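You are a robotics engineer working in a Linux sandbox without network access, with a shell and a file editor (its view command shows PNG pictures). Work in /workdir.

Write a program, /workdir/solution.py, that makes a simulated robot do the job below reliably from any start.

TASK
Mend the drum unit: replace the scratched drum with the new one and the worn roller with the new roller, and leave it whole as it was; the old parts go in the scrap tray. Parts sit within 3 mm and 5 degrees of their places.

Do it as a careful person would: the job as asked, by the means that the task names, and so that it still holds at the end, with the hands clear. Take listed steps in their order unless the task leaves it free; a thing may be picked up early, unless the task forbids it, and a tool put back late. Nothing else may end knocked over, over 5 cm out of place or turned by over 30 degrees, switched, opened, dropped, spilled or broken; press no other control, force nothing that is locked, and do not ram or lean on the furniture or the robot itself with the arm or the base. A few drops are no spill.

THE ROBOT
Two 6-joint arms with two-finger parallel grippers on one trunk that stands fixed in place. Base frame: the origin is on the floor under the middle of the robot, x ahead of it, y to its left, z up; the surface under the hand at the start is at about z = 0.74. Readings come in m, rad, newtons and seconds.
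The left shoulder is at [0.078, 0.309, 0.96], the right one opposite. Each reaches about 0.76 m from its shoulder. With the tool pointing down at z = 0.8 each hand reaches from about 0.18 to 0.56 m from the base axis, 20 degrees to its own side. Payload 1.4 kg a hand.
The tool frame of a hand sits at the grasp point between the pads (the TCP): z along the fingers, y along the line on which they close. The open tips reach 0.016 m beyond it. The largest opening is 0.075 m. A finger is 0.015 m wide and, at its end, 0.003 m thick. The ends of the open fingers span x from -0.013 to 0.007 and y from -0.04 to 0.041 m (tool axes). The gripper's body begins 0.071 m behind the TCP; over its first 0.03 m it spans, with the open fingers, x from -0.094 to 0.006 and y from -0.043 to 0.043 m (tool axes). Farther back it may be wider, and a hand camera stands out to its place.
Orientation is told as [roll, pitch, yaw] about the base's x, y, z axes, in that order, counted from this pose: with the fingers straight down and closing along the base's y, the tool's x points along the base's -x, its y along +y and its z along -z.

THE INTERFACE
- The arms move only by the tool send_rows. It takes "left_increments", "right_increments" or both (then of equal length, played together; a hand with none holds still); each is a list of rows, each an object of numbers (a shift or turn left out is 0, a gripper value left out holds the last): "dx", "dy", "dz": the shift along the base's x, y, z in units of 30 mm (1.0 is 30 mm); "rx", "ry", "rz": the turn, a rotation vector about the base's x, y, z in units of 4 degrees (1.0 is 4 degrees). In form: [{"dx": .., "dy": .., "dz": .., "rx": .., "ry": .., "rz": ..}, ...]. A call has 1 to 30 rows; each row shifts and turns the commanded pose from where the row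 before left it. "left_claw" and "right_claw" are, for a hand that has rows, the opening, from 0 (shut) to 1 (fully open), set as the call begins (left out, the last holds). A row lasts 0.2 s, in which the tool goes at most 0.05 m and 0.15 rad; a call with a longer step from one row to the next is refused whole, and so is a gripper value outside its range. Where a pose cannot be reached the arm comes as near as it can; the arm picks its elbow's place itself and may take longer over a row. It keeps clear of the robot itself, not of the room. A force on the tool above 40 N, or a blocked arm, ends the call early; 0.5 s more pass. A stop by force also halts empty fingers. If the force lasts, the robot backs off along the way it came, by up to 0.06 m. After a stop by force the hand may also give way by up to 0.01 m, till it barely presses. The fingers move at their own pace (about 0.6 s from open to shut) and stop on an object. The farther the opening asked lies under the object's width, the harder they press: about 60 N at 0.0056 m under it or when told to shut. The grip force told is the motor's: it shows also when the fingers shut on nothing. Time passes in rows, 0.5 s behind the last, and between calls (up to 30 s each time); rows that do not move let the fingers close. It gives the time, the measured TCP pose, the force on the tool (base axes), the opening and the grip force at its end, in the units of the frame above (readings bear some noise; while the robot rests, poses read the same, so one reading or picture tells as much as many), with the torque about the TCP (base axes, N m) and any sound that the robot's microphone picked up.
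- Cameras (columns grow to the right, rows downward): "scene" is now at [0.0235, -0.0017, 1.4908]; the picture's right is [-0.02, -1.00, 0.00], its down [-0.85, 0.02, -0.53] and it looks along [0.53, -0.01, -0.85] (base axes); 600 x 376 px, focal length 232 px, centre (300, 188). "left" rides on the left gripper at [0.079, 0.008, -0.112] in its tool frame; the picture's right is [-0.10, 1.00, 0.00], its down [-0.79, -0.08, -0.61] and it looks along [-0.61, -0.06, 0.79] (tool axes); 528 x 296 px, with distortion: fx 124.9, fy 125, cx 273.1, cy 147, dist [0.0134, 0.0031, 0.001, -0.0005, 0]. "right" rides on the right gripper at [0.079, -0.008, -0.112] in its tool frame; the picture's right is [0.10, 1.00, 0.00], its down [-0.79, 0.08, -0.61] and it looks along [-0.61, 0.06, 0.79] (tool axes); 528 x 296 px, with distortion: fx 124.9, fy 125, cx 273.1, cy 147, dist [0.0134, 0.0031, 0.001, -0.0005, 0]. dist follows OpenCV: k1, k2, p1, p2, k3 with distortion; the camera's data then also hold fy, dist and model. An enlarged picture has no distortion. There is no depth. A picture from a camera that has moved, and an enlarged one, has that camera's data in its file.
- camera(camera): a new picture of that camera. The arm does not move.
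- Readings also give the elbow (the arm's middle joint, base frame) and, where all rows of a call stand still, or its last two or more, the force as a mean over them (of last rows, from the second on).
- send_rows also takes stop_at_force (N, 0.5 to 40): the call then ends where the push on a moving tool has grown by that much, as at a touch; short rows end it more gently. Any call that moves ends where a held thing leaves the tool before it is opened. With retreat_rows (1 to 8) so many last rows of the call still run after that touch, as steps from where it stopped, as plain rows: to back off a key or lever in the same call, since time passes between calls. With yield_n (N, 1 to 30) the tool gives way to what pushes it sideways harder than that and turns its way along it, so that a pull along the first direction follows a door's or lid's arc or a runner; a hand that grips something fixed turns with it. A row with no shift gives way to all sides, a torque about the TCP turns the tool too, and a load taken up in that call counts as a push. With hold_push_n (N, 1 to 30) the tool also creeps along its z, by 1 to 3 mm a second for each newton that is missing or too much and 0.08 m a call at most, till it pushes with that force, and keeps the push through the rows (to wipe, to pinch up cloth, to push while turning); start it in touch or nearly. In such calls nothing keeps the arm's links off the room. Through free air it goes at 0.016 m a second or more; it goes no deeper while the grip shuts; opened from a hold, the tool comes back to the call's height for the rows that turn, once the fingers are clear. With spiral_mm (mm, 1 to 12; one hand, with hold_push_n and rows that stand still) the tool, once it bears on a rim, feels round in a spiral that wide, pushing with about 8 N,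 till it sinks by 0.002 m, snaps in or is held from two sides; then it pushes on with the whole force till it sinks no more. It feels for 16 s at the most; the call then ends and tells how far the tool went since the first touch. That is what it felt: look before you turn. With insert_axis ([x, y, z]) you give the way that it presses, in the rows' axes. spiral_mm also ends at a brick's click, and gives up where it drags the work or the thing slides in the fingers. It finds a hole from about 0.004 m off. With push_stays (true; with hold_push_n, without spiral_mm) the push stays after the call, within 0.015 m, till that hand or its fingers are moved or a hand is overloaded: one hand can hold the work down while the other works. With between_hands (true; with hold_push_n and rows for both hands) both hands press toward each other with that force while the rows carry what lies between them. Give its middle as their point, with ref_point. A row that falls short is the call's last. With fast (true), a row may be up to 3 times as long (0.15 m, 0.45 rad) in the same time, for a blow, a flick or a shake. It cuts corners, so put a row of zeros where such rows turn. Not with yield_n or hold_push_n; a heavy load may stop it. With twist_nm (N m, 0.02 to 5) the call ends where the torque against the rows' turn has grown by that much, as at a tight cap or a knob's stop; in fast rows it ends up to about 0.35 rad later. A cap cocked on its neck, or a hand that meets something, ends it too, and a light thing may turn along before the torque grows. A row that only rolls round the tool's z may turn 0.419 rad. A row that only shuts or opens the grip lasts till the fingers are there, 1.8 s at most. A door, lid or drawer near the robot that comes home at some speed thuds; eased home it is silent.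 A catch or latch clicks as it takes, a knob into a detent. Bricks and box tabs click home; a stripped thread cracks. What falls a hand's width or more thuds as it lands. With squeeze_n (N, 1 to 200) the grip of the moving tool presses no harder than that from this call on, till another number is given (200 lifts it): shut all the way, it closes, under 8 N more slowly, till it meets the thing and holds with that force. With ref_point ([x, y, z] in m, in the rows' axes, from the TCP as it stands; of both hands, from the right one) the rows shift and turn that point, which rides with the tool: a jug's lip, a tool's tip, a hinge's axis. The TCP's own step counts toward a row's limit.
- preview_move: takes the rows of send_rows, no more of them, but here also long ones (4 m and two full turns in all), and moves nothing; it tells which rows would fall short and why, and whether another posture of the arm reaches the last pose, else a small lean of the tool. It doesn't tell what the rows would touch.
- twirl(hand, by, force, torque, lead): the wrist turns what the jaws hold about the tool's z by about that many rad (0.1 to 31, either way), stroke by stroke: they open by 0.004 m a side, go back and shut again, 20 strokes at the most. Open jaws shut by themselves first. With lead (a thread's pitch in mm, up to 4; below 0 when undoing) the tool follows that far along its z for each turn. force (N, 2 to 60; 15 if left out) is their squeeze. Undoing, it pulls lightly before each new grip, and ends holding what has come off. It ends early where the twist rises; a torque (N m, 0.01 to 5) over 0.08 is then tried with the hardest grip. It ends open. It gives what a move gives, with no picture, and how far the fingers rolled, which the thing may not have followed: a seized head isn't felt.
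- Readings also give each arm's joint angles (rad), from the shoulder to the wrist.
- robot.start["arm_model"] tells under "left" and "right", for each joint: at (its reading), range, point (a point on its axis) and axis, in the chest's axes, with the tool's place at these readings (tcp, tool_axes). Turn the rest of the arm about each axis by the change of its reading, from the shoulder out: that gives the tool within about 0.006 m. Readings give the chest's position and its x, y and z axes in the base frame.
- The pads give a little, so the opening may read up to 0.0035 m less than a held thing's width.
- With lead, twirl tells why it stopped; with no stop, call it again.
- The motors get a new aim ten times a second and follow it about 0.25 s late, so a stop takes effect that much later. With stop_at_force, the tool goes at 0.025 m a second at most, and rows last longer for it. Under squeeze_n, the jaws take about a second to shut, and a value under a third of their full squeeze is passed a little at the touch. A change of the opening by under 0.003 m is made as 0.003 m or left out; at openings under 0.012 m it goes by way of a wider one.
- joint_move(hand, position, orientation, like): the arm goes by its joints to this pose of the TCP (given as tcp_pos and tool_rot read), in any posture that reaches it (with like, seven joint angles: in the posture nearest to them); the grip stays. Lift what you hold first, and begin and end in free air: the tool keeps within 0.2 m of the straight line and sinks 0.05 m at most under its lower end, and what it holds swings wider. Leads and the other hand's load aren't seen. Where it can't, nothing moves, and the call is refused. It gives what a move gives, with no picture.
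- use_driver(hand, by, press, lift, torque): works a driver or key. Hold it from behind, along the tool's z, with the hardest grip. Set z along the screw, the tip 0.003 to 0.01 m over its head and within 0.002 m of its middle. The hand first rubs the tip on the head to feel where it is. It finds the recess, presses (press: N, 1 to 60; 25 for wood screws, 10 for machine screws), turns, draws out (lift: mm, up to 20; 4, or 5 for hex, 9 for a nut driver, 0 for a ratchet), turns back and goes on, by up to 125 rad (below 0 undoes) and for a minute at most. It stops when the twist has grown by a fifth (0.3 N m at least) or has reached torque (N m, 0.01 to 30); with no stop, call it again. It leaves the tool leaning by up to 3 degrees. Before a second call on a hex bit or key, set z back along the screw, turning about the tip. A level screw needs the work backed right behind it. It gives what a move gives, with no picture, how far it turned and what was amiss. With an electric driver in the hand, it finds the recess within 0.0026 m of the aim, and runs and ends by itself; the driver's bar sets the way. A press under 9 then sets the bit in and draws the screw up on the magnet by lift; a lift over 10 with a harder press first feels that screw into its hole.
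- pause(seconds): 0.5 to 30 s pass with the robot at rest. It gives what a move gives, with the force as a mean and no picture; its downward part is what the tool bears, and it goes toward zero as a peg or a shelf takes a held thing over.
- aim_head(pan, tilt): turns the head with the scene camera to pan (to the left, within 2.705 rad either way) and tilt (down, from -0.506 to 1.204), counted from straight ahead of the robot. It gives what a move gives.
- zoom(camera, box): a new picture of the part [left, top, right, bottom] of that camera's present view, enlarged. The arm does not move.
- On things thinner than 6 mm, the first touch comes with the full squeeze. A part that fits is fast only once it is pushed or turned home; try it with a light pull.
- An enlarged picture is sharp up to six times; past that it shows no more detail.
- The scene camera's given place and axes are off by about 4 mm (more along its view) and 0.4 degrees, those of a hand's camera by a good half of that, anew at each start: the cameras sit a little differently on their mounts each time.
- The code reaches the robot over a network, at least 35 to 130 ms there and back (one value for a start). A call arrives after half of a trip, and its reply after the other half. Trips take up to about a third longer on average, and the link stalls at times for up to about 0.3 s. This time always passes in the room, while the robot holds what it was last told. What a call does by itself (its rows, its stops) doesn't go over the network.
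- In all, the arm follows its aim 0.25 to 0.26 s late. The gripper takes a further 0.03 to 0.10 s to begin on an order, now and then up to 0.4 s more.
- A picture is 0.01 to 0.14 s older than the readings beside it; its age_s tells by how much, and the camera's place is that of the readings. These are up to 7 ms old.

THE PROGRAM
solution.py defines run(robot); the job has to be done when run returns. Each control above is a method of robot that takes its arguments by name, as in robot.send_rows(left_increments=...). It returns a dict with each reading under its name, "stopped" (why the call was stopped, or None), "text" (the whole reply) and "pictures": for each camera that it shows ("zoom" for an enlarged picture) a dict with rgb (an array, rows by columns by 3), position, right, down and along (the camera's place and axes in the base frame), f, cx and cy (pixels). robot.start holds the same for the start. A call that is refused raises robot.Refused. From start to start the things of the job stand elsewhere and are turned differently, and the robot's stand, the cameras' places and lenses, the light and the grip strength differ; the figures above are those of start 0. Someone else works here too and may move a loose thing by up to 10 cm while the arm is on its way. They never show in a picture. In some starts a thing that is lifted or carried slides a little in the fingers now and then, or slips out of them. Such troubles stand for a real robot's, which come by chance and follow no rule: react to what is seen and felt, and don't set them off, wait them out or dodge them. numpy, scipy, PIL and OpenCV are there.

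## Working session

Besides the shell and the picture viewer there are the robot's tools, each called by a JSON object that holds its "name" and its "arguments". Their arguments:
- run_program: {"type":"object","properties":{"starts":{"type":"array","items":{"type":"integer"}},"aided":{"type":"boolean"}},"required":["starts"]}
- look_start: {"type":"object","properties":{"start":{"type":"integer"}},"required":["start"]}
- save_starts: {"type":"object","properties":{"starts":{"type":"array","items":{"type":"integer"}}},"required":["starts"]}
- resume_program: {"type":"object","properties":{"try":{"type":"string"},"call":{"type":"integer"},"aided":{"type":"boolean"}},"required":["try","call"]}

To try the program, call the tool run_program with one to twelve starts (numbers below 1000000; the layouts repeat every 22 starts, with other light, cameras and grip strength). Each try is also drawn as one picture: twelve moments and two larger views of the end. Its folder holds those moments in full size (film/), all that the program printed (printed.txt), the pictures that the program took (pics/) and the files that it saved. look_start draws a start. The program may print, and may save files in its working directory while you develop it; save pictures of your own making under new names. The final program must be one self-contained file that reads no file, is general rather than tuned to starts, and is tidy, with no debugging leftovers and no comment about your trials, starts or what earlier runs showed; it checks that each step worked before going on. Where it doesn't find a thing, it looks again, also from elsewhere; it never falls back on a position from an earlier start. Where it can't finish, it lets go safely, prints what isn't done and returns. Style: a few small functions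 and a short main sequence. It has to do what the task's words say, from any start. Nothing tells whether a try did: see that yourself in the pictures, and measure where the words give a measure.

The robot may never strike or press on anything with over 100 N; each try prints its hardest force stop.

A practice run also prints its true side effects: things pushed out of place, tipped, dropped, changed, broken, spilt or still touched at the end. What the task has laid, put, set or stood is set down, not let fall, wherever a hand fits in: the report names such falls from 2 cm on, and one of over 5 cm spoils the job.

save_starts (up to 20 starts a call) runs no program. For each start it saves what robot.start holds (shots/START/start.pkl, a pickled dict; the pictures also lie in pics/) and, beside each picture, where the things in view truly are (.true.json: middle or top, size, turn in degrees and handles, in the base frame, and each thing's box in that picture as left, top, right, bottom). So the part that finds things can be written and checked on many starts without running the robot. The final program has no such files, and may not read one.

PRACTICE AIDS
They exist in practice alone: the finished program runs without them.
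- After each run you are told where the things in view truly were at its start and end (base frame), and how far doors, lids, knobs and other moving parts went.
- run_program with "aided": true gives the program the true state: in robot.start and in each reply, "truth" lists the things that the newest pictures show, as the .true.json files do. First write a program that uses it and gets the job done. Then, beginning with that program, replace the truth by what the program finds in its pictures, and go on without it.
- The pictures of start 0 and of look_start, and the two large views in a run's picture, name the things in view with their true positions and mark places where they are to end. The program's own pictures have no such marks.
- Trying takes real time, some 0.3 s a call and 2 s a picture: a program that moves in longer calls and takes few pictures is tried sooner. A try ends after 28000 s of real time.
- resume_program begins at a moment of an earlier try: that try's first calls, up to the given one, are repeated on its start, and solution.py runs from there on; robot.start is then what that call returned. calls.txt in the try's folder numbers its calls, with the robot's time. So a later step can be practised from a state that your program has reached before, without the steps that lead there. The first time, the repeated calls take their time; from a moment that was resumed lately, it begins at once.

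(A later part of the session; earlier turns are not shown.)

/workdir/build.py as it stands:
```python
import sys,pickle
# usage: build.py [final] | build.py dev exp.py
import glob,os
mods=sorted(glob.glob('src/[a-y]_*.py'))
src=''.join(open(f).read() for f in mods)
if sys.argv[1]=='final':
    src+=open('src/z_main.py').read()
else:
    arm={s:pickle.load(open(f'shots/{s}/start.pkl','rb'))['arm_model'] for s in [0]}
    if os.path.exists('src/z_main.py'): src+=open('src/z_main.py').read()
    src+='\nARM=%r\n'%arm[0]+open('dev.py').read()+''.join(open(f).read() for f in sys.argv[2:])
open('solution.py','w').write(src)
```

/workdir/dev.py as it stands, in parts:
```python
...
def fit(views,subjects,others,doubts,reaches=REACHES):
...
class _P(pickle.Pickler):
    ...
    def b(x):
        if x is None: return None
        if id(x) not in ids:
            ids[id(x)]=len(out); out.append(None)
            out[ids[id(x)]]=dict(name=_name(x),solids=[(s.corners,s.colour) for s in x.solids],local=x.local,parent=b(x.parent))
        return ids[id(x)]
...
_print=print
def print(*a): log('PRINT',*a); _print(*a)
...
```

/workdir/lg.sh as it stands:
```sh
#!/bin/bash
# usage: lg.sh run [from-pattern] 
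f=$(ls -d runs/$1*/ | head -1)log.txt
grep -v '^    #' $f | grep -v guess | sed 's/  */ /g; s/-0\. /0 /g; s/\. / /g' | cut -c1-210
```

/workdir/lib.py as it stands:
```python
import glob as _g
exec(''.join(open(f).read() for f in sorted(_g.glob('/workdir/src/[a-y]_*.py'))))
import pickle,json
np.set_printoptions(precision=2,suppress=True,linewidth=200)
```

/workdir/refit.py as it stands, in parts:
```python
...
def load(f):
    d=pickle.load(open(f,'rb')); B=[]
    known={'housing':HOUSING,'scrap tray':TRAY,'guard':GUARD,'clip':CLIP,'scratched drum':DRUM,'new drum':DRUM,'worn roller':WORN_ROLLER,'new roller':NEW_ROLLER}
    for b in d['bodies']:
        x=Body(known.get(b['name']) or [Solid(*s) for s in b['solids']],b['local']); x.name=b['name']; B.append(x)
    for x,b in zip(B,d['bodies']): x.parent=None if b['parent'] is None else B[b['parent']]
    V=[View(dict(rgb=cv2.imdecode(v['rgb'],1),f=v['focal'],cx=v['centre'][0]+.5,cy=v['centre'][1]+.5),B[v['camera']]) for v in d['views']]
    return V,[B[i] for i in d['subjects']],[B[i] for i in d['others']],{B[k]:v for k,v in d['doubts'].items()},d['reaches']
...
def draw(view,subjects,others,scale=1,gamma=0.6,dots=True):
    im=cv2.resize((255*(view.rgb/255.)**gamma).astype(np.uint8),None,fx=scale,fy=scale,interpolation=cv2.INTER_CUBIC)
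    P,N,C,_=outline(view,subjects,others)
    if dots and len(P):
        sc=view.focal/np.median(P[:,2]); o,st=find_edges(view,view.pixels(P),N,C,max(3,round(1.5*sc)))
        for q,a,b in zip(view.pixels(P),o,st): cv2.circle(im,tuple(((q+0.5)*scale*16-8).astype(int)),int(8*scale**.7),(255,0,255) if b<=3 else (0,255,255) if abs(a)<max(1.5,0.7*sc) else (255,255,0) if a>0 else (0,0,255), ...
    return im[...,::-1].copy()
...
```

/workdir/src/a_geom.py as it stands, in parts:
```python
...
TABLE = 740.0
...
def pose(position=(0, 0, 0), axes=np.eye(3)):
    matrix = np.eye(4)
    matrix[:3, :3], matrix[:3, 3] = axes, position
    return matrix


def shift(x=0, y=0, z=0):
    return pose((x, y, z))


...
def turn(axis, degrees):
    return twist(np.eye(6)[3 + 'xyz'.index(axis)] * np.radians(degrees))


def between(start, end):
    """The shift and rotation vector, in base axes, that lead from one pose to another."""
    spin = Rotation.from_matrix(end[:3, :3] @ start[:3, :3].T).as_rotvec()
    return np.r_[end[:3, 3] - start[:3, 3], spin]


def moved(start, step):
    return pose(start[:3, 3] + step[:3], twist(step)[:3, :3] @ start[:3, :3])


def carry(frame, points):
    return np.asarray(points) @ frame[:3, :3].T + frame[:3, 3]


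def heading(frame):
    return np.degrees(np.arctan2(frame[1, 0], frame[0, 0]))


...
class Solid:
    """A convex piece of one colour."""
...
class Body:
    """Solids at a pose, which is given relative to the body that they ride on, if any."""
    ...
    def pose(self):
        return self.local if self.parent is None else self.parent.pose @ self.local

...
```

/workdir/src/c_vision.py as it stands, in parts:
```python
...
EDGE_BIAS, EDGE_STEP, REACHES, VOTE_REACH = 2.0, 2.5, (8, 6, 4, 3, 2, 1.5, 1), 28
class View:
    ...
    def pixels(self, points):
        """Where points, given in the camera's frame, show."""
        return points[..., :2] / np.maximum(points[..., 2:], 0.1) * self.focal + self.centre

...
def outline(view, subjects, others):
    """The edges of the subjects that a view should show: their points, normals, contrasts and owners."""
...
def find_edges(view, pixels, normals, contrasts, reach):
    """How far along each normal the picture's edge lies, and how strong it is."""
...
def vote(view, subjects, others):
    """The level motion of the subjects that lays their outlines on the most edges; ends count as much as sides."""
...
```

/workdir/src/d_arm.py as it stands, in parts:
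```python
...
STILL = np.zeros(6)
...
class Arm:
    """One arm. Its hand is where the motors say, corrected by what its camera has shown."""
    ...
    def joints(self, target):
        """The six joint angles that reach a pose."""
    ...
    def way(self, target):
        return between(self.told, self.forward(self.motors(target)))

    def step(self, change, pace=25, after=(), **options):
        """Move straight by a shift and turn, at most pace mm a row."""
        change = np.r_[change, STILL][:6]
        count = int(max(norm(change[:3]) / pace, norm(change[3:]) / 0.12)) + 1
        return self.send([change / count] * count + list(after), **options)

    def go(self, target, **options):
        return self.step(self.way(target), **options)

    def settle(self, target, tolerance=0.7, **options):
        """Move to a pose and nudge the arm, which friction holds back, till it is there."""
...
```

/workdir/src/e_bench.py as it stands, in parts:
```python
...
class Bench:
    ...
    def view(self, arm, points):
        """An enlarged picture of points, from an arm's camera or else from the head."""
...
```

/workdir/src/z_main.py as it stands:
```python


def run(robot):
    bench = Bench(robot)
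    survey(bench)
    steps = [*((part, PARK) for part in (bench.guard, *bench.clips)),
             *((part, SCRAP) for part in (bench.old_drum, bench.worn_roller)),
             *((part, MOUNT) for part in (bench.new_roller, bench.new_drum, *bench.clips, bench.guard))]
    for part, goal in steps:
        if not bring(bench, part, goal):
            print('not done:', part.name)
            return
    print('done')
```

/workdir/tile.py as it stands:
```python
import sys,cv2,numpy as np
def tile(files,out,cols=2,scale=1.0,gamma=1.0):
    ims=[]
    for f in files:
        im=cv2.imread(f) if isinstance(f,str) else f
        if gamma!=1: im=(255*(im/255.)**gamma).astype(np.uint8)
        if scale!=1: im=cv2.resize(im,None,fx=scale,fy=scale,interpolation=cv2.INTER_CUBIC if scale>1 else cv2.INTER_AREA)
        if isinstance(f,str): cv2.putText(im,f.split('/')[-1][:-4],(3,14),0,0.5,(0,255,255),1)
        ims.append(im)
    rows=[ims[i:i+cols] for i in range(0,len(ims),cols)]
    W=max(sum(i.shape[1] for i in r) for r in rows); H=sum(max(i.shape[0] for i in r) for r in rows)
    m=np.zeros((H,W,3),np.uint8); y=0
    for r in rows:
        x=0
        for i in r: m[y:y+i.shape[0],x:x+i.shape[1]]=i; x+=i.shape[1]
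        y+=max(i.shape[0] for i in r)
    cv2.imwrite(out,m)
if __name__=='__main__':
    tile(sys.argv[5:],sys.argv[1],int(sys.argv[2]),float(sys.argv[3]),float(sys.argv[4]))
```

```bash
cd /workdir && ./lg.sh 026_start0 | awk '/^bring new drum/{n++} n>=1' | head -34 | cut -c1-190
```

```text
bring new drum #325
 f107 #326 v1 H94 nr68 | H[0 0 0 0 0 0] | at [446.2 -75.9 740 -86.9] H-true[2.4 2.1 0 0.1]
 f108 #327 v1 nd88 | nd[0.3 0.3 -0.1 0 0 -0.2] | at [477.5 176.4 761.5 15.3] nd-true[3.5 3.4 -2.5 0.3]
take left new drum #327
 f109 #330 v1 nd28 | nd[-1.1 4.1 -0.2 0 0.2 1.8] hand[-0.1 -0.3 -0.1 0 -0.2 0] | at [475.3 180.1 761.3 17.1] nd-true[1.3 7.1 -2.7 2.1]
 f110 #330 v1 nd85 | nd[0.4 -1.1 0.4 0 0.1 -0.2] hand[0 0.1 0.2 0 -0.1 0] | at [473.2 182.8 761.9 15.1] nd-true[-0.8 9.8 -2.1 0.1]
 f111 #333 v2 nd92 | nd[-0.9 -2 -3.1 0 0 0.2] hand[-0.2 0.1 -1.7 0 -0.1 0] | at [472.9 180.6 758.8 15.3] nd-true[-1.1 7.6 -5.2 0.3]
 grip [-37.9 0 8 0 -10 0 ] 24
 f112 #349 v1 H94 nr92 | H[0 0.3 0 0 0 0] | at [446.5 -75.8 740 -86.9] H-true[2.8 2.2 0 0.1]
 f113 #349 v2 H92 nr92 nd78 | hand[-1.4 -1.3 0.3 0.6 0.4 -0.1] H[0 0 0 0 0 0] nd[-1.5 -0.9 1.4 -0.1 -1.1 0.1] | at [446.6 -75.8 740 -87] H-true[2.8 2.2 0 0] nd-true[1.9 2.4 0.1 0.2]
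line_up left new drum #349
 f114 #355 v1 H92 nr86 | H[0 -0.1 0 0 0 0] | at [446.4 -75.7 740 -86.9] H-true[2.7 2.3 0 0.1]
 f115 #356 v3 H87 nr55 nd86 | hand[1.1 1.2 1 0.7 -0.5 0] H[0 0.1 0 0 0 0] nd[0.1 -0.1 -1.1 0.1 0.2 0.1] | at [446.5 -75.7 740 -86.9] H-true[2.7 2.3 0 0.1] nd-true[2.3 2.8 -1.3 -0.2]
 misfit [0.4 2.2 1.9] [-0.4 1.5 -1.6 -0.6 -0.3 -0.2]
 f116 #359 v1 H93 nr86 | H[0 0 0 0 0 0] | at [446.5 -75.7 740 -86.9] H-true[2.7 2.3 0 0.1]
 f117 #360 v3 H92 nr64 nd87 | hand[0.8 0.4 0.4 0 0.1 -0.1] H[0 0 0 0 0 0] nd[-0.3 0 0.5 0 0.2 0] | at [446.5 -75.8 740 -86.9] H-true[2.7 2.2 0 0.1] nd-true[2.6 3.3 -0.8 0.3]
 misfit [1 1.5 0.7] [-1 1.2 0 -0.2 0.3 0.1]
 f118 #365 v1 H92 nr75 | H[0 -0.1 0 0 0 0] | at [446.4 -75.8 740 -86.9] H-true[2.6 2.3 0 0.1]
 f119 #366 v3 H92 nr74 nd88 | hand[-0.5 -0.7 -0.7 -0.5 0.2 0.1] H[0 0 0 0 0 0] nd[0 0.2 0.3 0 -0.2 0] | at [446.4 -75.8 740 -86.9] H-true[2.6 2.2 0 0.1] nd-true[2.5 2.9 -0.4 0.2]
 misfit [0.2 1.1 0.6] [ 0.2 -0.8 0.7 0.7 0 0.1]
sink left new drum #366
 f120 #369 v1 H93 nr69 | H[0.1 0.3 0 0 0 -0.1] | at [446.7 -75.9 740 -87.1] H-true[1.9 2.1 0 -0.1]
 f121 #369 v2 H93 nr63 nd86 | hand[-1.5 -0.3 -1.2 0.3 0 0.3] H[-0.1 0 0 0 0 0] nd[-0.1 -0.3 2.5 0.1 -2.1 -0.1] | at [446.7 -75.8 740 -87.1] H-true[2 2.2 0 -0.1] nd-true[1.8 2.7 1.5 -0.4]
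 misfit [ 4.6 0.8 12.9] [ 4.5 1.1 7.4 0.2 -2.8 0.2]
PRINT new drum: the new drum caught on the housing
 f122 #373 v1 H94 nr67 | H[0.2 -0.1 0 0 0 0] | at [446.7 -76.1 740 -87.1] H-true[1.9 2 0 -0.1]
 f123 #377 v1 H93 nr86 | H[-0.3 0.3 0 0 0 0] | at [447 -75.8 740 -87.1] H-true[2.2 2.3 0 -0.1]
 f124 #377 v2 H91 nr59 nd74 | hand[0.8 0.2 1.4 -0.1 -0.2 -0.4] H[0 0 0 0 0 0] nd[0.1 -0.3 -0.5 -0.1 -0.1 0.1] | at [447 -75.7 740 -87.1] H-true[2.2 2.3 0 -0.1] nd-true[1.6 3.1 0.2 -0.6]
line_up left new drum #377
 f125 #384 v1 H94 nr75 | H[0.2 -0.2 0 0 0 0] | at [446.8 -75.9 740 -87.1] H-true[2.1 2.1 0 -0.1]
 f126 #385 v3 H92 nr58 nd80 | hand[-0.2 0.2 -0.4 0.1 -0.1 0.1] H[0 0 0 0 0 0] nd[0.2 0.4 -1.8 0.1 0.2 0.1] | at [446.8 -75.9 740 -87.1] H-true[2.1 2.1 0 -0.1] nd-true[2.4 3 -0.5 -0.2]
 misfit [0.2 0.9 2 ] [ 0.2 0.3 -1.6 0 0.2 -0.2]
sink left new drum #385
 f127 #388 v1 H91 nr69 | H[-0.1 -0.2 0 0 0 0] | at [446.7 -75.8 740 -87.1] H-true[1.9 2.2 0 -0.1]
```

```bash
cd /workdir && R=runs/026_start0; python3 tile.py v/a.png 1 1 1 $R/f119.jpg $R/f121.jpg; grep -E '^    #(36[0-9]|37[01]) ' $R/log.txt | sed 's/  */ /g' | cut -c1-150;  ./lg.sh 026_start0 | awk '/^bring new drum/{n++} n>=1' | grep -A4 '^sink' | grep -E 'misfit|v2' | cut -c1-200
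```

```text
 #361 l t 445.4 p [425.8 -46.5 826.9] [ 9. -8.8 -94.2] F [ 3.8 -3.4 -0.9] g 22.7 60 
 #362 l t 446.4 p [427.1 -47.4 826.9] [ 9.4 -8.8 -94.3] F [ 2.7 -4.2 -0.3] g 22.7 60 
 #363 l t 447.3 p [426.8 -46.6 826.1] [ 9.3 -8.8 -94.2] F [ 2.9 -2.5 -0.1] g 22.7 59 
 #367 l t 450.7 p [429.4 -49.5 809.8] [ 9. -9.6 -94. ] F [-3. 3.7 2.8] g 22.7 60 
 #370 l t 453.8 p [428.5 -47.2 828. ] [ 8.3 -9. -93.9] F [ 0.3 -1.4 -2.5] g 22.7 60 
 #371 l t 454.9 p [427.6 -46.6 861. ] [ 8.3 -8.9 -94. ] F [ 0. 1.3 -2.9] g 22.7 60 
 f121 #369 v2 H93 nr63 nd86 | hand[-1.5 -0.3 -1.2 0.3 0 0.3] H[-0.1 0 0 0 0 0] nd[-0.1 -0.3 2.5 0.1 -2.1 -0.1] | at [446.7 -75.8 740 -87.1] H-true[2 2.2 0 -0.1] nd-true[1.8 2.7 1.5 -0.4]
 misfit [ 4.6 0.8 12.9] [ 4.5 1.1 7.4 0.2 -2.8 0.2]
 f128 #388 v2 H89 nr74 nd85 | hand[1 0.3 0.3 -0.6 0.3 -0.1] H[0 0 0 0 0 0] nd[0 0 2.1 0.1 -0.7 0] | at [446.7 -75.8 740 -87.1] H-true[1.9 2.2 0 -0.1] nd-true[1.6 2.6 0.5 -0.3]
 misfit [0.6 0.6 3.7] [ 0.6 0.5 3.5 0.6 -0.2 -0.2]
 f130 #391 v2 H84 nr45 nd77 | hand[-0.7 -1.4 -0.7 -0.1 -0.9 0.4] H[0 0 0 0 0 0] nd[0 -0.1 0.3 0.2 -0.2 0.1] | at [446.7 -76.4 740 -87] H-true[2 2.6 0 0] nd-true[0.8 3.6 2 -0.5]
 misfit [0 2 5.4] [0 -0.4 3.1 0.4 -1.3 -0.3]
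 f141 #412 v2 H88 nr69 nd84 | hand[0.1 1.8 -1.5 0.6 0 -0.2] H[0 0 0 0 0 0] nd[-0.1 -0.9 2.9 0.1 -0.7 -0.2] | at [446.7 -76.3 740 -87] H-true[2 2.7 0 0] nd-true[2 1.9 0.2 0]
 misfit [0.8 0.8 4.7] [ 0.8 0.7 4.2 -0.4 -0.2 0.1]
 f152 #441 v2 H85 nr56 nd87 | hand[0.3 -1.1 0.1 -0.5 -0.1 0.1] H[0 0 0 0 0 0] nd[0 -0.4 2.6 0.2 -0.7 -0.2] | at [446.8 -76.2 740 -87] H-true[2 2.8 0 0] nd-true[1.6 2.8 1.6 -0.3]
 misfit [0.1 1.8 2.5] [-0.1 -0.9 1.8 0.7 -0.5 -0.2]
 f154 #444 v2 H85 nr6 nd73 | hand[-0.1 -0.5 0.2 0.1 -0.8 0.3] H[0 0 0 0 0 0] nd[-0.3 0 1.5 0.2 0 0] | at [446.8 -76.6 740 -87] H-true[2.1 2.4 0 0] nd-true[0.7 3.8 3 -0.6]
 misfit [0.4 2.4 5.9] [-0.4 -0.4 4.1 0.2 -1.1 -0.5]
 f181 #488 v2 H77 nr69 nd86 | hand[1 0.6 -0.9 0.1 -0.4 -0.2] H[0 0 0 0 0 0] nd[-0.2 -0.8 3.6 0.1 -0.7 -0.2] | at [446.7 -76.4 740 -87] H-true[1.9 2.6 0 0] nd-true[0.9 2.8 1.9 -0.6]
 misfit [1.3 1.9 7.1] [-1.2 1 4.8 0.1 -1.3 -0.2]
 f198 #532 v2 H84 nr58 nd77 | hand[1.7 1.5 -0.2 0.5 -0.2 -0.2] H[0 0 0 0 0 0] nd[0 -1.1 3.2 -0.1 -1 -0.3] | at [446.6 -76.4 740 -87] H-true[1.9 2.6 0 0] nd-true[1.6 2.6 1 0.3]
 misfit [0.1 2.3 4.9] [0 0.1 3.2 -0.9 -1.1 -0.3]
 f205 #550 v2 H79 nr66 nd86 | hand[0.5 0.4 -0.7 -1 0.4 0] H[-0.1 0.1 0 0 0 0] nd[0.1 0.2 1.8 0 -0.7 0.1] | at [446.7 -76.3 740 -87.1] H-true[2 2.7 0 -0.1] nd-true[0.6 2.7 1.7 0.1]
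 misfit [1 0.4 5.9] [-0.9 0.7 4.7 1.2 -0.6 0.2]
 f220 #574 v2 H75 nr76 nd81 | hand[0.1 2.7 0.9 1.6 0.2 -0.1] H[0 0 0 0 0 0] nd[-0.1 -1.2 2.4 -0.1 -0.5 -0.4] | at [446.7 -76.5 740 -87] H-true[2 2.5 0 0] nd-true[0.7 3.2 1.6 -0.6]
 misfit [0.7 1.1 4.5] [-0.7 1.2 3.4 -1.8 -0.6 -0.4]
 f222 #577 v2 H89 nr42 nd79 | hand[0.8 1.6 1 0.3 -0.3 -0.2] H[0 0.1 0 0 0 0] nd[0.1 0.4 -0.3 0.1 -1.1 0.2] | at [448.9 -77.2 740 -87] H-true[2.1 2.8 0 0] nd-true[1.7 2.7 0.7 -0.5]
 misfit [0.1 1.3 3.9] [ 0.1 0.1 0.8 -0.5 -1.7 0 ]
```

View /workdir/v/a.png

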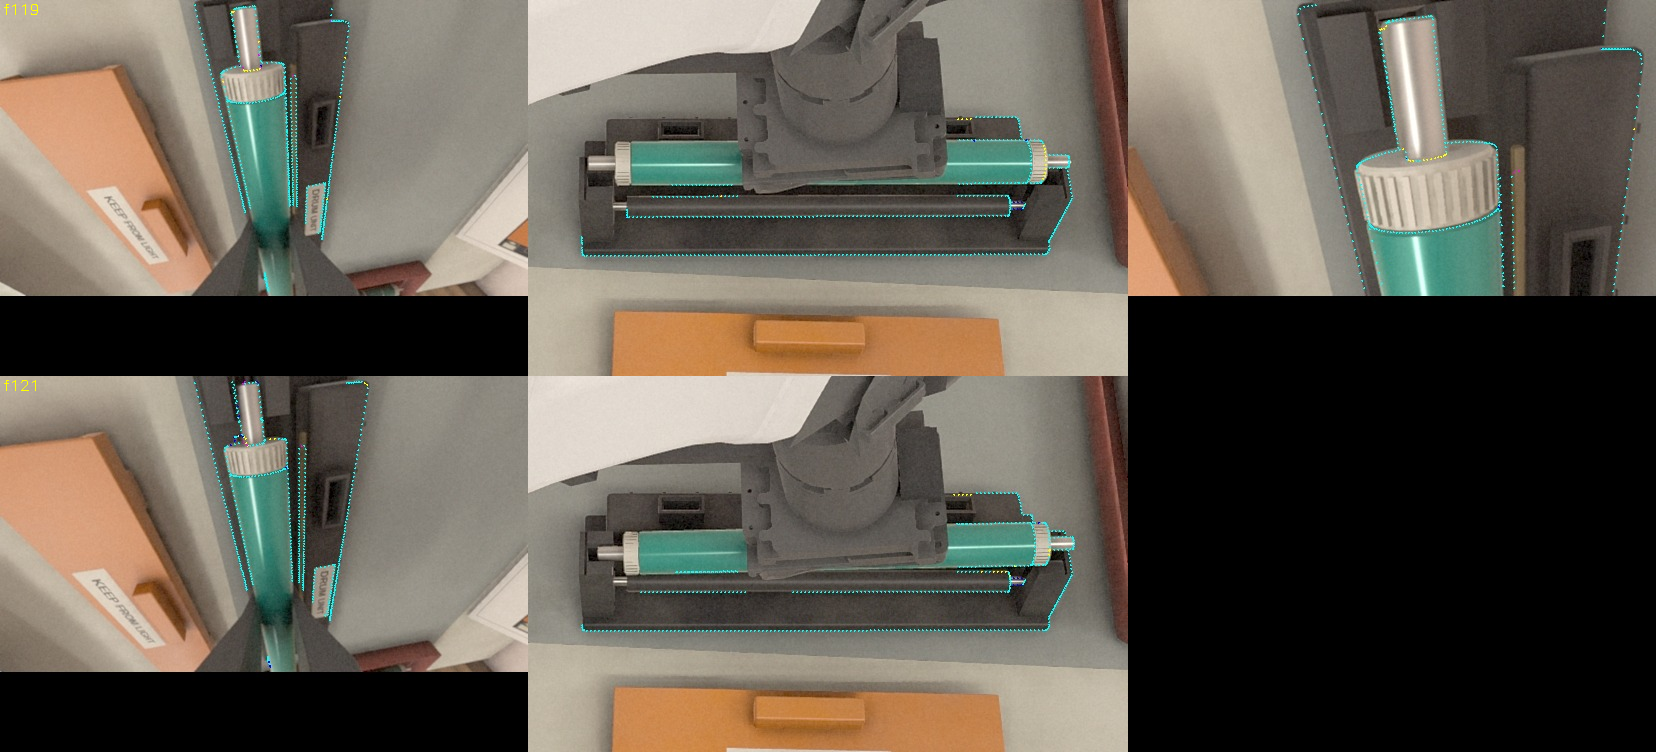

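```bash
cd /workdir && cat > exp_d.py <<'EOF'
def run(robot):
    class R:
        start=dict(robot.start, pictures={'left':dict(position=[0,0,0],right=[1,0,0],down=[0,1,0],along=[0,0,1])})
        send_rows=staticmethod(robot.send_rows)
    arm=Arm(R,'left',dict(robot.start))
    base=shift(z=25)@arm.told
    def err(T): 
        e=arm.way(T); return np.r_[e[:3],np.degrees(e[3:])].round(1)
    def lag(): return np.degrees(arm.joints(cmd[0])-arm.joints(arm.told)).round(2)
    cmd=[arm.told]; s=arm.send
    def send(steps,*a,**k):
        for st in steps: cmd[0]=moved(cmd[0],st)
        return s(steps,*a,**k)
    arm.send=send
    _print('A: settle then one descent')
    for k in range(2):
        arm.settle(base); _print(' settled',err(base),lag())
        arm.go(shift(z=-10)@base,pace=3); _print(' down',err(shift(z=-10)@base),lag())
    _print('B: small steps')
    arm.settle(base); _print(' settled',err(base))
    for z in np.arange(1.5,11,1.5):
        arm.go(shift(z=-z)@base); _print('  ',z,err(shift(z=-z)@base))
    _print('C: from above')
    for off in ([0,0,0],[2,1,0],[-1,1.5,0]):
        T=shift(*off)@base
        for k in range(3):
            e=arm.way(T); up=np.r_[0,0,30,0,0,0]
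            arm.send([(e+up)/3]*3+[STILL]+[-up/6]*6); _print('  try',err(T),lag())
        for z in (5,10):
            arm.step([0,0,-5],pace=3); _print('   down',err(shift(z=-z)@T))
        arm.step([0,0,10])
EOF
python3 build.py dev exp_d.py
```

```text
(no output)
```

{"name": "resume_program", "arguments": {"try": "026_start0", "call": 363}}

```text
start 0: the program ran to its end; ended at 501 s after 42 calls; force stops 0; side effects: wj drum is still touched; picture: runs/027_start0/film.png
truly, at the start (base frame, m): drum housing middle [0.441, -0.073, 0.77], turned -88.0 degrees; new roller middle [0.486, 0.13, 0.758], turned 15.0 degrees; new drum middle [0.474, 0.173, 0.764], turned 15.0 degrees; drum guard middle [0.436, -0.073, 0.796], turned -88.0 degrees; bearing clip middle [0.418, 0.055, 0.802], turned -88.0 degrees; bearing clip middle [0.425, -0.201, 0.802], turned -88.0 degrees; scratched drum middle [0.422, -0.073, 0.784], turned -88.0 degrees; scrap top [0.555, -0.313, 0.744], turned -90.0 degrees; memory card middle [0.435, 0.312, 0.761], turned -90.0 degrees; memory card middle [0.47, 0.312, 0.761], turned -90.0 degrees; push pin middle [0.512, 0.369, 0.766], turned 90.0 degrees; push pin middle [0.512, 0.331, 0.766], turned 90.0 degrees; push pin middle [0.512, 0.293, 0.766], turned 90.0 degrees; main board middle [0.52, 0.54, 0.759], turned -90.0 degrees; scrap tray middle [0.555, -0.313, 0.756], turned -90.0 degrees; push pin middle [0.512, 0.255, 0.766], turned 90.0 degrees
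truly, at the end (base frame, m): drum housing middle [0.444, -0.078, 0.77], turned -87.0 degrees; new roller middle [0.426, -0.079, 0.766], turned -87.0 degrees; new drum middle [0.423, -0.079, 0.839], turned -87.0 degrees; drum guard middle [0.323, -0.073, 0.761], turned -88.0 degrees; bearing clip middle [0.319, 0.244, 0.752], turned -88.0 degrees; bearing clip middle [0.298, -0.252, 0.752], turned -89.0 degrees; scratched drum middle [0.557, -0.332, 0.756], turned 180.0 degrees; worn roller middle [0.556, -0.283, 0.75], turned -180.0 degrees; scrap top [0.555, -0.313, 0.744], turned -90.0 degrees; roller rest middle [0.479, 0.154, 0.752], turned 15.0 degrees; memory carton middle [0.275, 0.14, 0.748], turned -98.0 degrees; scrap tray middle [0.555, -0.313, 0.756], turned -90.0 degrees; push pin middle [0.512, 0.255, 0.766], turned 90.0 degrees; push pin middle [0.512, 0.293, 0.766], turned 90.0 degrees; memory card middle [0.435, 0.312, 0.761], turned -90.0 degrees; memory card middle [0.47, 0.312, 0.761], turned -90.0 degrees
A: settle then one descent
 settled [ 0.1  0.3 -0.5 -0.1 -0.1  0.1] [ 0.  -0.4  0.8 -0.5 -0.1  0.2]
 down [ 0.2  0.1 -0.8  0.1  0.2  0.1] [ 0.1 -0.   0.3 -0.2 -0.1  0.2]
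 settled [-0.1 -0.8 -0.3 -0.  -0.2 -0.3] [-0.2 -0.1  0.2 -0.1 -0.   0.2]
 down [ 0.2  1.2 -1.6  0.3  0.2  0.1] [-0.1  0.2 -0.   0.1  0.   0.1]
B: small steps
 settled [ 0.   0.2 -0.4 -0.  -0.   0.1]
   1.5 [ 1.3 -1.   0.2 -0.1 -0.2  0.1]
   3.0 [-1.2  0.2 -2.5  0.1  0.1 -0. ]
   4.5 [-0.2 -1.3  1.6 -0.1 -0.1  0. ]
   6.0 [-0.6  2.1 -1.7  0.1 -0.  -0.2]
   7.5 [ 1.5 -1.2  2.7 -0.2  0.  -0.2]
   9.0 [-1.3  1.2 -2.2  0.1  0.2  0.1]
   10.5 [ 0.  -1.   1.8 -0.2  0.  -0. ]
C: from above
  try [ 1.   0.3 -1.2 -0.  -0.1  0. ] [ 0.   0.   0.1 -0.1 -0.3  0.1]
  try [-0.4  1.  -1.6  0.1 -0.   0. ] [ 0.1 -0.2  0.8 -0.6 -0.2  0.2]
  try [ 0.9 -1.6  0.9 -0.  -0.1 -0. ] [-0.   0.2 -0.1 -0.1 -0.2  0.2]
   down [ 0.2 -0.4  0.2  0.  -0.1 -0. ]
   down [ 1.2 -1.6  1.6 -0.1 -0.2 -0.1]
  try [-0.3 -0.2 -3.   0.1 -0.  -0.2] [ 0.1 -0.1  0.6 -0.4 -0.1  0.3]
  try [-1.4 -0.3 -0.3 -0.1  0.  -0.2] [-0.1 -0.5  1.2 -0.8 -0.2  0.4]
  try [ 1.5 -0.1 -0.8  0.2  0.3  0.2] [ 0.1  0.4 -0.2  0.1 -0.2  0.2]
   down [ 0.5  0.5 -0.6  0.2  0.3  0.2]
   down [ 1.4 -0.4 -0.5  0.2  0.2  0.2]
  try [ 0.1 -0.1 -2.  -0.1 -0.   0.3] [ 0.1  0.1  0.1 -0.1 -0.1 -0.1]
  try [ 0.4 -0.7  0.1  0.  -0.2 -0.2] [-0.   0.2 -0.  -0.1 -0.   0.1]
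  try [-0.9  0.3  0.4 -0.1  0.1 -0.2] [-0.  -0.1  0.4 -0.3 -0.2  0.3]
   down [-0.8 -0.1  0.5 -0.1  0.1 -0.2]
   down [-0.2 -0.2  0.3 -0.1  0.  -0.2]
```

```bash
cd /workdir && cat > exp_d.py <<'EOF'
def run(robot):
    class R:
        start=dict(robot.start, pictures={'left':dict(position=[0,0,0],right=[1,0,0],down=[0,1,0],along=[0,0,1])})
        send_rows=staticmethod(robot.send_rows)
    arm=Arm(R,'left',dict(robot.start))
    arm.step([0,0,30])
    def lag():
        e=between(arm.told,arm.aim); return np.r_[e[:3],np.degrees(e[3:])].round(1)
    up=np.r_[0,0,12.,0,0,0]
    for n,still in ((24,0),(4,0),(4,5),(1,0)):
        out=[]
        for k in range(5):
            arm.send([up]+[STILL]+[-up/n]*n+[STILL]*still); out.append(lag()[:3])
        _print(n,still,*out)
    out=[]
    for k in range(5): arm.send([STILL]*2); out.append(lag()[:3])
    _print('still',*out); out=[]
    for k in range(10): arm.send([-up/12]); out.append(lag()[:3])
    _print('1mm',*out); out=[]
    for k in range(10): arm.send([np.r_[.3,0,0,0,0,0]]); out.append(lag()[:3])
    _print('x.3mm',*out)
EOF
python3 build.py dev exp_d.py
```

```text
(no output)
```

{"name": "resume_program", "arguments": {"try": "026_start0", "call": 363}}

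```text
start 0: the program ran to its end; ended at 526 s after 46 calls; force stops 0; side effects: wj drum is still touched; picture: runs/028_start0/film.png
truly, at the start (base frame, m): drum housing middle [0.441, -0.073, 0.77], turned -88.0 degrees; new roller middle [0.486, 0.13, 0.758], turned 15.0 degrees; new drum middle [0.474, 0.173, 0.764], turned 15.0 degrees; drum guard middle [0.436, -0.073, 0.796], turned -88.0 degrees; bearing clip middle [0.418, 0.055, 0.802], turned -88.0 degrees; bearing clip middle [0.425, -0.201, 0.802], turned -88.0 degrees; scratched drum middle [0.422, -0.073, 0.784], turned -88.0 degrees; scrap top [0.555, -0.313, 0.744], turned -90.0 degrees; memory card middle [0.435, 0.312, 0.761], turned -90.0 degrees; memory card middle [0.47, 0.312, 0.761], turned -90.0 degrees; push pin middle [0.512, 0.369, 0.766], turned 90.0 degrees; push pin middle [0.512, 0.331, 0.766], turned 90.0 degrees; push pin middle [0.512, 0.293, 0.766], turned 90.0 degrees; main board middle [0.52, 0.54, 0.759], turned -90.0 degrees; scrap tray middle [0.555, -0.313, 0.756], turned -90.0 degrees; push pin middle [0.512, 0.255, 0.766], turned 90.0 degrees
truly, at the end (base frame, m): drum housing middle [0.444, -0.078, 0.77], turned -87.0 degrees; new roller middle [0.426, -0.079, 0.766], turned -87.0 degrees; new drum middle [0.427, -0.083, 0.839], turned -87.0 degrees; drum guard middle [0.323, -0.073, 0.761], turned -88.0 degrees; bearing clip middle [0.319, 0.244, 0.752], turned -88.0 degrees; bearing clip middle [0.298, -0.252, 0.752], turned -89.0 degrees; scratched drum middle [0.557, -0.332, 0.756], turned 180.0 degrees; worn roller middle [0.556, -0.283, 0.75], turned -180.0 degrees; scrap top [0.555, -0.313, 0.744], turned -90.0 degrees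; roller rest middle [0.479, 0.154, 0.752], turned 15.0 degrees; memory carton middle [0.275, 0.14, 0.748], turned -98.0 degrees; scrap tray middle [0.555, -0.313, 0.756], turned -90.0 degrees; push pin middle [0.512, 0.255, 0.766], turned 90.0 degrees; push pin middle [0.512, 0.293, 0.766], turned 90.0 degrees; memory card middle [0.435, 0.312, 0.761], turned -90.0 degrees; memory card middle [0.47, 0.312, 0.761], turned -90.0 degrees
24 0 [-0.1  0.9 -1. ] [-0.6  0.  -1.2] [-1.4  1.3 -0.4] [-0.3 -0.2  0.9] [0.7 0.6 0.3]
4 0 [-0.5 -0.2 -1.6] [-1.2  0.  -1.4] [-0.6  0.1 -0.5] [-1.1 -0.2  0.3] [-0.3  0.3 -1.1]
4 5 [ 0.   0.8 -0.9] [-1.1  0.4 -0.7] [-0.4 -0.5  1.2] [-1.  -0.4 -0.1] [-1.4  0.4 -1.1]
1 0 [-2.2  0.7 -0.9] [-1.4 -0.7 -1.2] [-0.6 -0.3 -2.1] [-0.1 -2.1 -1.2] [-0.6  0.1 -2.8]
still [-0.6  0.1 -2.9] [-0.6  0.1 -2.8] [-0.3 -0.1 -1.6] [-0.3 -0.1 -1.6] [-0.3  0.  -1.5]
1mm [-0.4  0.3 -2. ] [-0.5  0.6 -1.7] [ 0.1  0.8 -1.3] [-0.1  1.  -1.2] [ 0.   1.  -1.3] [ 0.2  0.9 -0.6] [-0.1  0.3 -0.3] [-0.6  0.  -0.4] [-0.3 -0.3 -0.6] [ 0.1  0.  -0.3]
x.3mm [ 0.5 -0.1 -0.3] [-0.2 -0.1 -1. ] [ 0.  -0.1 -1. ] [-0.3 -0.8 -0.7] [ 0.2 -0.6 -0.7] [ 0.4 -0.6 -0.7] [-0.4  0.2 -0.8] [-1.5  1.3 -0.9] [-1.2  1.3 -0.9] [-1.   1.3 -0.9]
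```

```bash
cd /workdir && ./lg.sh 026_start3 | awk '/^bring new roller/{n++} /^bring new drum/{n=0} n>=1' | grep -A4 '^sink' | grep -E 'misfit' | cut -c1-200; awk '/^bring clip/{n++} n>=3' runs/026_start2/log.txt | sed 's/  */ /g' | grep -v 'v1 H' | head -48 | cut -c1-200
```

```text
 misfit [0.5 1.1 5.1] [-0.5 1.7 4.4 0.9 0.2 -0.1]
 misfit [1.6 1.5 5.3] [-1.6 1.7 4.2 0.7 -0.5 -0.2]
 misfit [0.8 1.3 4.3] [ 0.8 0 3.8 0.1 -0.3 -0.3]
 misfit [0.4 0.5 0.5] [0.4 0.4 0.2 0.7 0.1 0.1]
bring clip #358
 f133 #360 v1 c79 | c[0 0 0 0 0 0] | at [482.6 135.6 757.6 166.8] c-true[-4.4 -0.4 5.5 -0.2]
take left clip #360
 #361 l t 457.8 p [475.8 147. 846.9] [ -6. -8.4 -101.5] F [-6.5 2.1 0.3] g 25.8 0 
 #362 l t 458.7 p [476.3 143.3 824.8] [ -5.3 -8.7 -102.1] F [-7.5 3.4 0.4] g 25.8 0 
 f134 #363 v1 c48 | c[-5.6 -3.1 0 0 0.2 -2.9] hand[-0.2 -0.4 -0.3 0.1 0 0] | at [488.7 137.3 757.6 163.9] c-true[1.7 1.3 5.5 -3.1]
 f135 #363 v1 c58 | c[-0.9 0.7 0 0 -0.2 5.3] hand[0 -0.1 -0.4 0 0 0] | at [491.2 144.2 757.6 166.1] c-true[4.2 8.2 5.5 -0.9]
 f136 #363 v1 c58 | c[-0.9 0.7 0 0 -0.1 5.4] hand[0 -0.1 -0.4 0 0 0] | at [491.2 144.2 757.6 166.2] c-true[4.2 8.2 5.5 -0.8]
 #364 l t 460.2 p [486.8 149.3 783.6] [ -6.4 -8.5 -102.3] F [ 2.3 -1.4 0.4] g 25.8 0 
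 #365 l t 461.4 p [485.6 152.2 781.4] [ -6.3 -9. -102.6] F [ 7.1 -4.4 -2.4] g 25.8 0 
 f137 #366 v1 c54 | c[-1.3 -2.4 -0.2 0 0 0.1] hand[-0.3 -0.1 -1.5 0 0 0] | at [493 146.2 757.4 166.3] c-true[6 10.2 5.3 -0.7]
 f138 #366 v1 c19 | c[1.3 0.5 -0.1 0 0 0.6] hand[-0.1 0.1 -1.3 0 0 0] | at [493.2 146.1 757.4 166.8] c-true[6.2 10.1 5.3 -0.2]
 f139 #366 v1 c75 | c[1.3 -0.1 -0.1 0 0.1 0.4] hand[-0.1 0.1 -1.3 0 0 0] | at [493.4 146.7 757.4 166.5] c-true[6.4 10.7 5.3 -0.5]
 #367 l t 462.9 p [487.8 154.5 774.3] [ -5.8 -9. -102.1] F [-0.8 0.2 0.2] g 25.8 0 
 #368 l t 463.9 p [488.1 154.1 772.4] [ -5.9 -9. -102.1] F [-0.7 0.7 1. ] g 25.8 0 
 #369 l t 464.9 p [487.9 153.9 767.6] [ -6.1 -8.6 -102.2] F [-2.5 1. 0.1] g 25.8 0 
 #370 l t 467.0 p [488.4 154.1 767. ] [ -6.1 -8.6 -101.9] F [-2.6 0.3 0.8] g 13.0 21 
 #371 l t 469.4 p [488.7 153.4 785.3] [ -6.2 -8.6 -102. ] F [ 1.4 -1.7 -1.8] g 13.0 21 
 #372 l t 470.8 p [488.7 153.6 785.7] [ -6.3 -8.6 -102. ] F [ 1.1 -1. -2.2] g 12.8 54 
 grip [ -0. -0.9 13.5 0. -10. 90. ] 14.2
 #373 l t 472.0 p [488.3 153.8 859.4] [ -6.4 -8.6 -102. ] F [-0.8 0.2 -1.5] g 12.8 54 
 #374 l t 478.6 p [372.2 148. 865. ] [ 3.9 -1.2 -4.8] F [ 4.1 -1.4 -0.1] g 12.8 54 
 #375 l t 480.6 p [355.9 142.4 859.1] [ 4.6 -5.4 17.6] F [-0.7 1.5 -0.7] g 12.8 54 
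 #376 l t 481.4 p [356. 142.1 853.2] [ 4.2 -6. 18. ] F [ 1.3 -0.4 1.2] g 12.8 54 
 f141 #378 v2 H80 nd78 nr48 c51 | hand[0.2 0.2 0.7 0.3 -0.1 -0.3] H[0 0 0 0 0 0] c[-1.1 0.7 0.3 0 0 0] | at [418.4 17.8 740 -72.3] H-true[6.6 -0.1 0 -0.3] c-true[-0.5 -7.1 4.3 11.1]
line_up left clip #378
 #379 l t 483.6 p [355.5 141.7 833.2] [ 4.6 -6. 17.6] F [0.5 0.4 1.7] g 12.8 54 
 #380 l t 484.6 p [355.8 141.6 832.4] [ 4.7 -5.9 17.6] F [-2. 0.8 -0.3] g 12.8 53 
 f143 #383 v3 H88 nd89 nr52 c58 | hand[-0.2 -0.3 -0.3 0 -0.2 0] H[0 0 0 0 0 0] c[0 0.4 0 0 0.5 0] | at [418.4 17.8 740 -72.3] H-true[6.7 -0.2 0 -0.3] c-true[0.7 -6.6 4.6 23.8]
 misfit [0.3 0.4 0.1] [-0.3 0.4 0.1 0.3 0.6 0.1]
sink left clip #383
 #384 l t 488.1 p [355.1 141.7 824.9] [ 4.4 -5.7 17.5] F [-0.5 0.6 23.5] g 12.8 54 
 f145 #386 v2 H87 nd88 nr13 c27 | hand[-0.5 -0.9 -1.6 0.2 -0.2 0.2] H[0 0 0 0 0 0] c[0.2 0.1 0.1 0 -0.1 0.1] | at [418.6 17.8 740 -72.3] H-true[6.8 -0.1 0 -0.3] c-true[-0.2 -6.5 4.9 13.5]
 misfit [0.5 0. 9.9] [ 0.5 -0. 9.9 0.3 0.1 -0.2]
 #387 l t 491.5 p [355.9 139.9 835.9] [ 4.2 -5.8 17.4] F [ 0.9 0.3 -0.9] g 12.8 54 
PRINT clip: the clip caught on the housing
 #388 l t 492.5 p [355.8 140.2 858.2] [ 4.2 -5.8 17.5] F [-0.4 0.4 -1.5] g 12.8 54 
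 #389 l t 497.1 p [245.9 405.6 981.5] [-2. 6.2 0.7] F [3. 0.8 0.4] g 12.8 54 
 #391 l t 502.4 p [354.5 142.3 857.3] [ 3.8 -5.2 17.5] F [-5.1 1.7 0.1] g 12.8 54 
 #392 l t 503.2 p [354.3 141.6 850.6] [ 4.6 -5.4 17.8] F [-0.3 1.7 1.9] g 12.8 54 
 f148 #394 v2 H81 nd84 nr56 c51 | hand[-0.4 1 1.7 0 0.9 -0.3] H[0 0 0 0 0 0] c[-0.2 0 -0.1 0 0 0] | at [418.5 17.8 740 -72.3] H-true[6.7 -0.2 0 -0.3] c-true[0.9 -6.3 4.6 24]
line_up left clip #394
 #395 l t 505.6 p [355.1 141.3 833.6] [ 4.1 -6.4 17.5] F [ 3.2 -1.8 -0.8] g 12.8 54 
 #396 l t 506.6 p [354.5 140.9 831.5] [ 4.1 -6.4 17.4] F [1.9 0.4 1.4] g 12.8 54 
 f150 #399 v3 H87 nd86 nr52 c57 | hand[0.9 0.1 -0.1 -0.2 -0.7 0] H[0 0 0 0 0 0] c[0 0.3 -0.1 0 0.5 0.1] | at [418.5 17.7 740 -72.3] H-true[6.7 -0.2 0 -0.3] c-true[-0.1 -6.1 4.9 19.8]
 misfit [0.2 0.7 0.7] [-0.2 -0.7 -0.6 0.8 0.4 0.1]
sink left clip #399
 #400 l t 510.2 p [354.5 142.2 824.9] [ 4.1 -5.7 17.4] F [-1.3 1.7 21.1] g 12.8 54 
```

```bash
cd /workdir && R=runs/026_start2; python3 tile.py v/r1.png 3 1 1 $R/f133.jpg $R/f136.jpg $R/f139.jpg; python3 tile.py v/a.png 1 1 1 v/r1.png $R/f143.jpg; awk '/^bring clip/{n++} n==1' $R/log.txt | sed 's/  */ /g' | grep -v 'v1 H' | tail -22 | cut -c1-170
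```

```text
 #119 l t 172.6 p [511.9 136.6 771.6] [ 1.7 -8.8 -12.7] F [ 3.2 -1.7 -0.7] g 22.9 52 ['stopped in row 3 (left hand): the force on the tool changed by as much as was asked
 #120 l t 173.7 p [512. 136.4 770.4] [ 1.7 -8.8 -12.7] F [ 1.8 -0.8 -0.9] g 22.9 52 ['stopped in row 2 (left hand): the force on the tool changed by as much as was asked;
release left clip #120
 #121 l t 174.7 p [512.8 137.4 770.7] [ 1.6 -8.8 -12.7] F [-1.3 0. -0.1] g 33.9 0 
 #122 l t 176.4 p [511.4 137.5 803.7] [ 1.6 -8.8 -12.7] F [ 3.9 -1.3 -0.7] g 33.9 0 
 #123 l t 178.0 p [511.4 137.5 857.5] [ 1.6 -8.7 -12.8] F [ 2.5 -1.5 -1.8] g 33.9 0 
 #124 l t 181.8 p [246.5 406.9 984. ] [-1.3 5.8 0.7] F [2.7 0.5 1.3] g 33.9 0 
 f042 #126 v1 c3 | c[-0.6 0.7 0 0 0 0] | at [519 130.2 757.6 -12.7] c-true[32 -5.8 5.5 0.3]
 f043 #126 v1 c29 | c[-0.2 0.4 0 0 0 2.6] | at [492 136 757.6 -4.1] c-true[5 0 5.5 8.9]
 f044 #126 v1 c39 | c[-0.1 2 0 0 0 1.1] | at [492.3 137.6 757.6 -5.6] c-true[5.3 1.6 5.5 7.4]
 f045 #127 v1 c4 | c[1.1 -0.2 -0.1 0 0.1 -0.1] | at [361.8 135.1 807 -72.9] c-true[-125.2 -0.9 54.9 30.1]
 search clip #128 [[487.0, 132.0, 141.0], [533.0, 47.0, 28.0], [485.0, 46.0, 169.0], [540.0, 80.0, 113.0]]
 guess clip [482.9 135.6 757.6 159.2] [0.64]
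 guess clip [482.6 135.6 757.6 166.2] [0.87]
 guess clip [482.6 135.6 757.6 167.6] [0.87]
 guess clip [ 486.2 135. 757.6 -146.6] [0.44]
 guess clip [ 485.7 134.6 757.6 -141.1] [0.48]
 guess clip [ 488.3 138.1 757.6 -111.5] [0.63]
 guess clip [ 488.2 138.1 757.6 -109.9] [0.6]
 guess clip [486.9 131.9 757.6 -88.9] [0.48]
 guess clip [486. 134.5 757.6 -45.4] [0.51]
 f055 #130 v1 c80 | c[0.1 0.1 0 0 0 -0.8] | at [482.5 135.6 757.6 166.8] c-true[-4.5 -0.4 5.5 -0.2]
```

View /workdir/v/a.png

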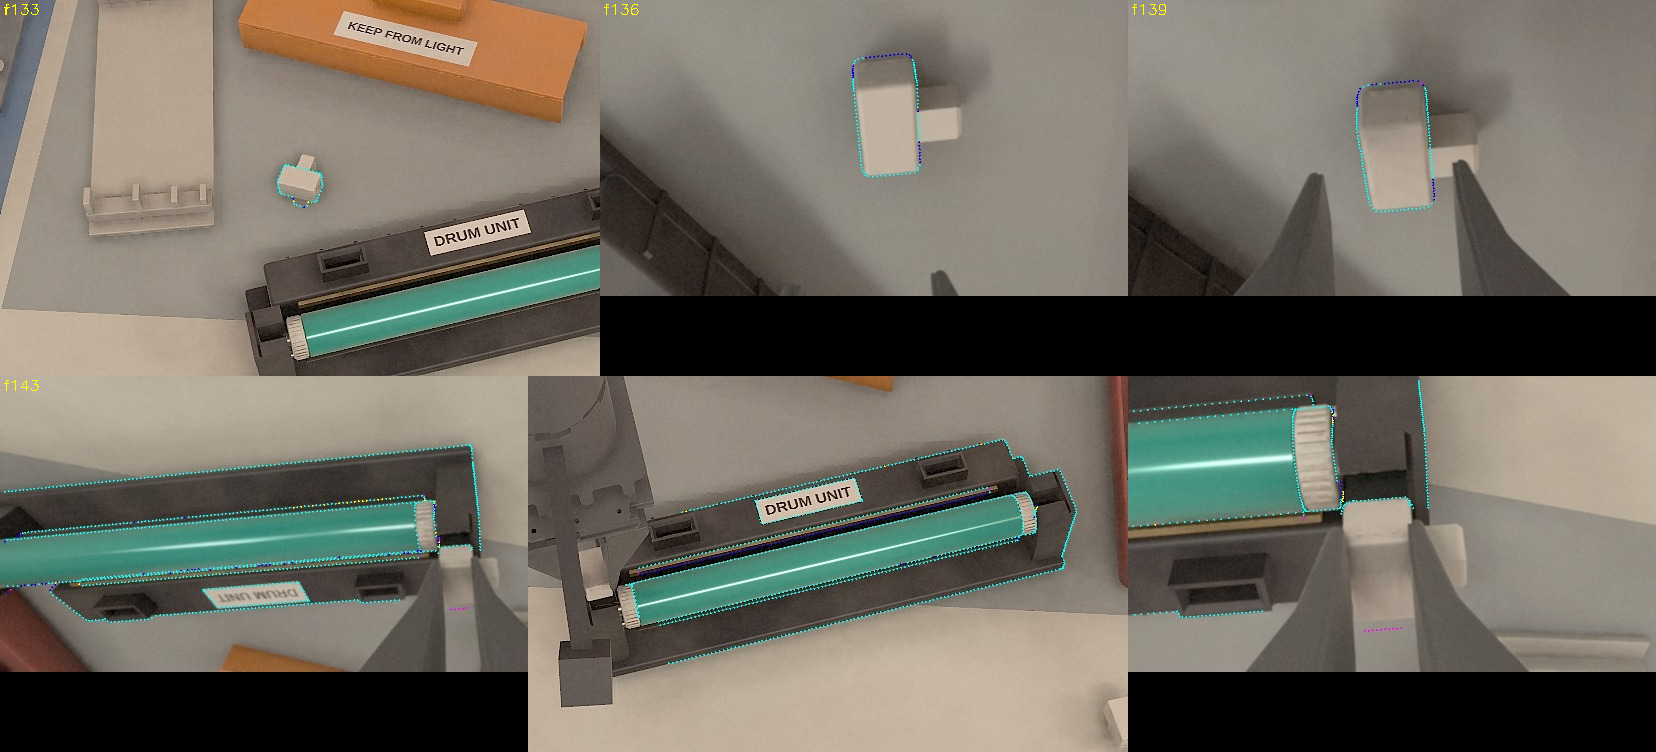

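```bash
cd /workdir && cat > tr.py <<'EOF'
from refit import *
import time
RESTS={'up':np.eye(4),'side':turn('y',90),'end':turn('x',90),'lean':turn('x',54),'down':turn('x',180)}
def scores(view,b,O):
    P,N,C,_=outline(view,[b],O); sc=view.focal/np.median(P[:,2])
    o,st=find_edges(view,view.pixels(P),N,C,3); ok=abs(o)<max(1.2,0.5*sc)
    return np.mean(ok*(st>3)),np.mean(ok*np.tanh((st/10)**2)),np.mean(ok*np.sqrt(st))
for f in sys.argv[1:]:
    V,S,O,D,R=load(f); v=V[0]; b=S[0]; c=b.pose[:3,3].copy(); res=[]; t=time.time()
    for name,Rr in RESTS.items():
        foot=-carry(Rr,np.vstack([s.corners for s in b.solids]))[:,2].min()
        solids=[Solid(carry(Rr,s.corners),s.colour) for s in b.solids]; best=[]
        for a in range(0,180 if name in('up','down') else 360,22):
            x=Body(solids,shift(*c[:2],TABLE+foot)@turn('z',a))
            x.local=vote(v,[x],O)@x.local
            m=fit([v],[x],O,{x:(8,8,1,0,0,6)},REACHES[3:])[x]
            best.append((*scores(v,x,O)[::-1],m,heading(x.local),x))
        k=max(best,key=lambda r:r[1]); res.append((name,k))
    print(f,' | '.join(f'{n} '+' '.join(f'{q:.2f}' for q in k[:4])+f' {k[4]:.0f}' for n,k in res),f'{time.time()-t:.0f}s')
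    cs=v.pixels(carry(inv(v.camera.pose),c)).astype(int); w=int(30*v.focal/norm(c-v.camera.pose[:3,3]))
    ims=[cv2.resize(draw(v,[k[-1]],O,3)[max(3*(cs[1]-w),0):3*(cs[1]+w),3*(cs[0]-w):3*(cs[0]+w)],(260,260)) for n,k in res]
    rows=globals().setdefault('rows',[]); rows+=ims
import tile; tile.tile(rows,'v/a.png',5)
EOF
python3 tr.py runs/026_start2/f{133,136}.pkl runs/021_start3/f{140,147}.pkl
```

```text
runs/026_start2/f133.pkl up 4.78 0.81 0.88 0.82 -13 | side 5.78 0.99 1.00 0.89 167 | end 2.86 0.50 0.61 0.63 -11 | lean 3.03 0.50 0.60 0.47 112 | down 4.53 0.79 0.84 0.36 -12 5s
runs/026_start2/f136.pkl up 2.75 0.48 0.64 0.64 -13 | side 3.60 0.61 0.70 0.52 167 | end 3.74 0.61 0.70 0.64 -13 | lean 3.98 0.72 0.81 0.80 167 | down 4.33 0.81 0.91 0.88 166 7s
runs/021_start3/f140.pkl up 4.69 0.90 0.98 0.83 82 | side 3.73 0.66 0.80 0.72 81 | end 3.03 0.51 0.67 0.56 83 | lean 2.70 0.48 0.64 0.53 -100 | down 3.70 0.70 0.79 0.72 82 6s
runs/021_start3/f147.pkl up 3.32 0.71 0.83 0.88 80 | side 2.90 0.58 0.72 0.59 -103 | end 2.47 0.47 0.52 0.49 80 | lean 1.96 0.37 0.39 0.46 169 | down 2.12 0.43 0.51 0.64 79 6s
```

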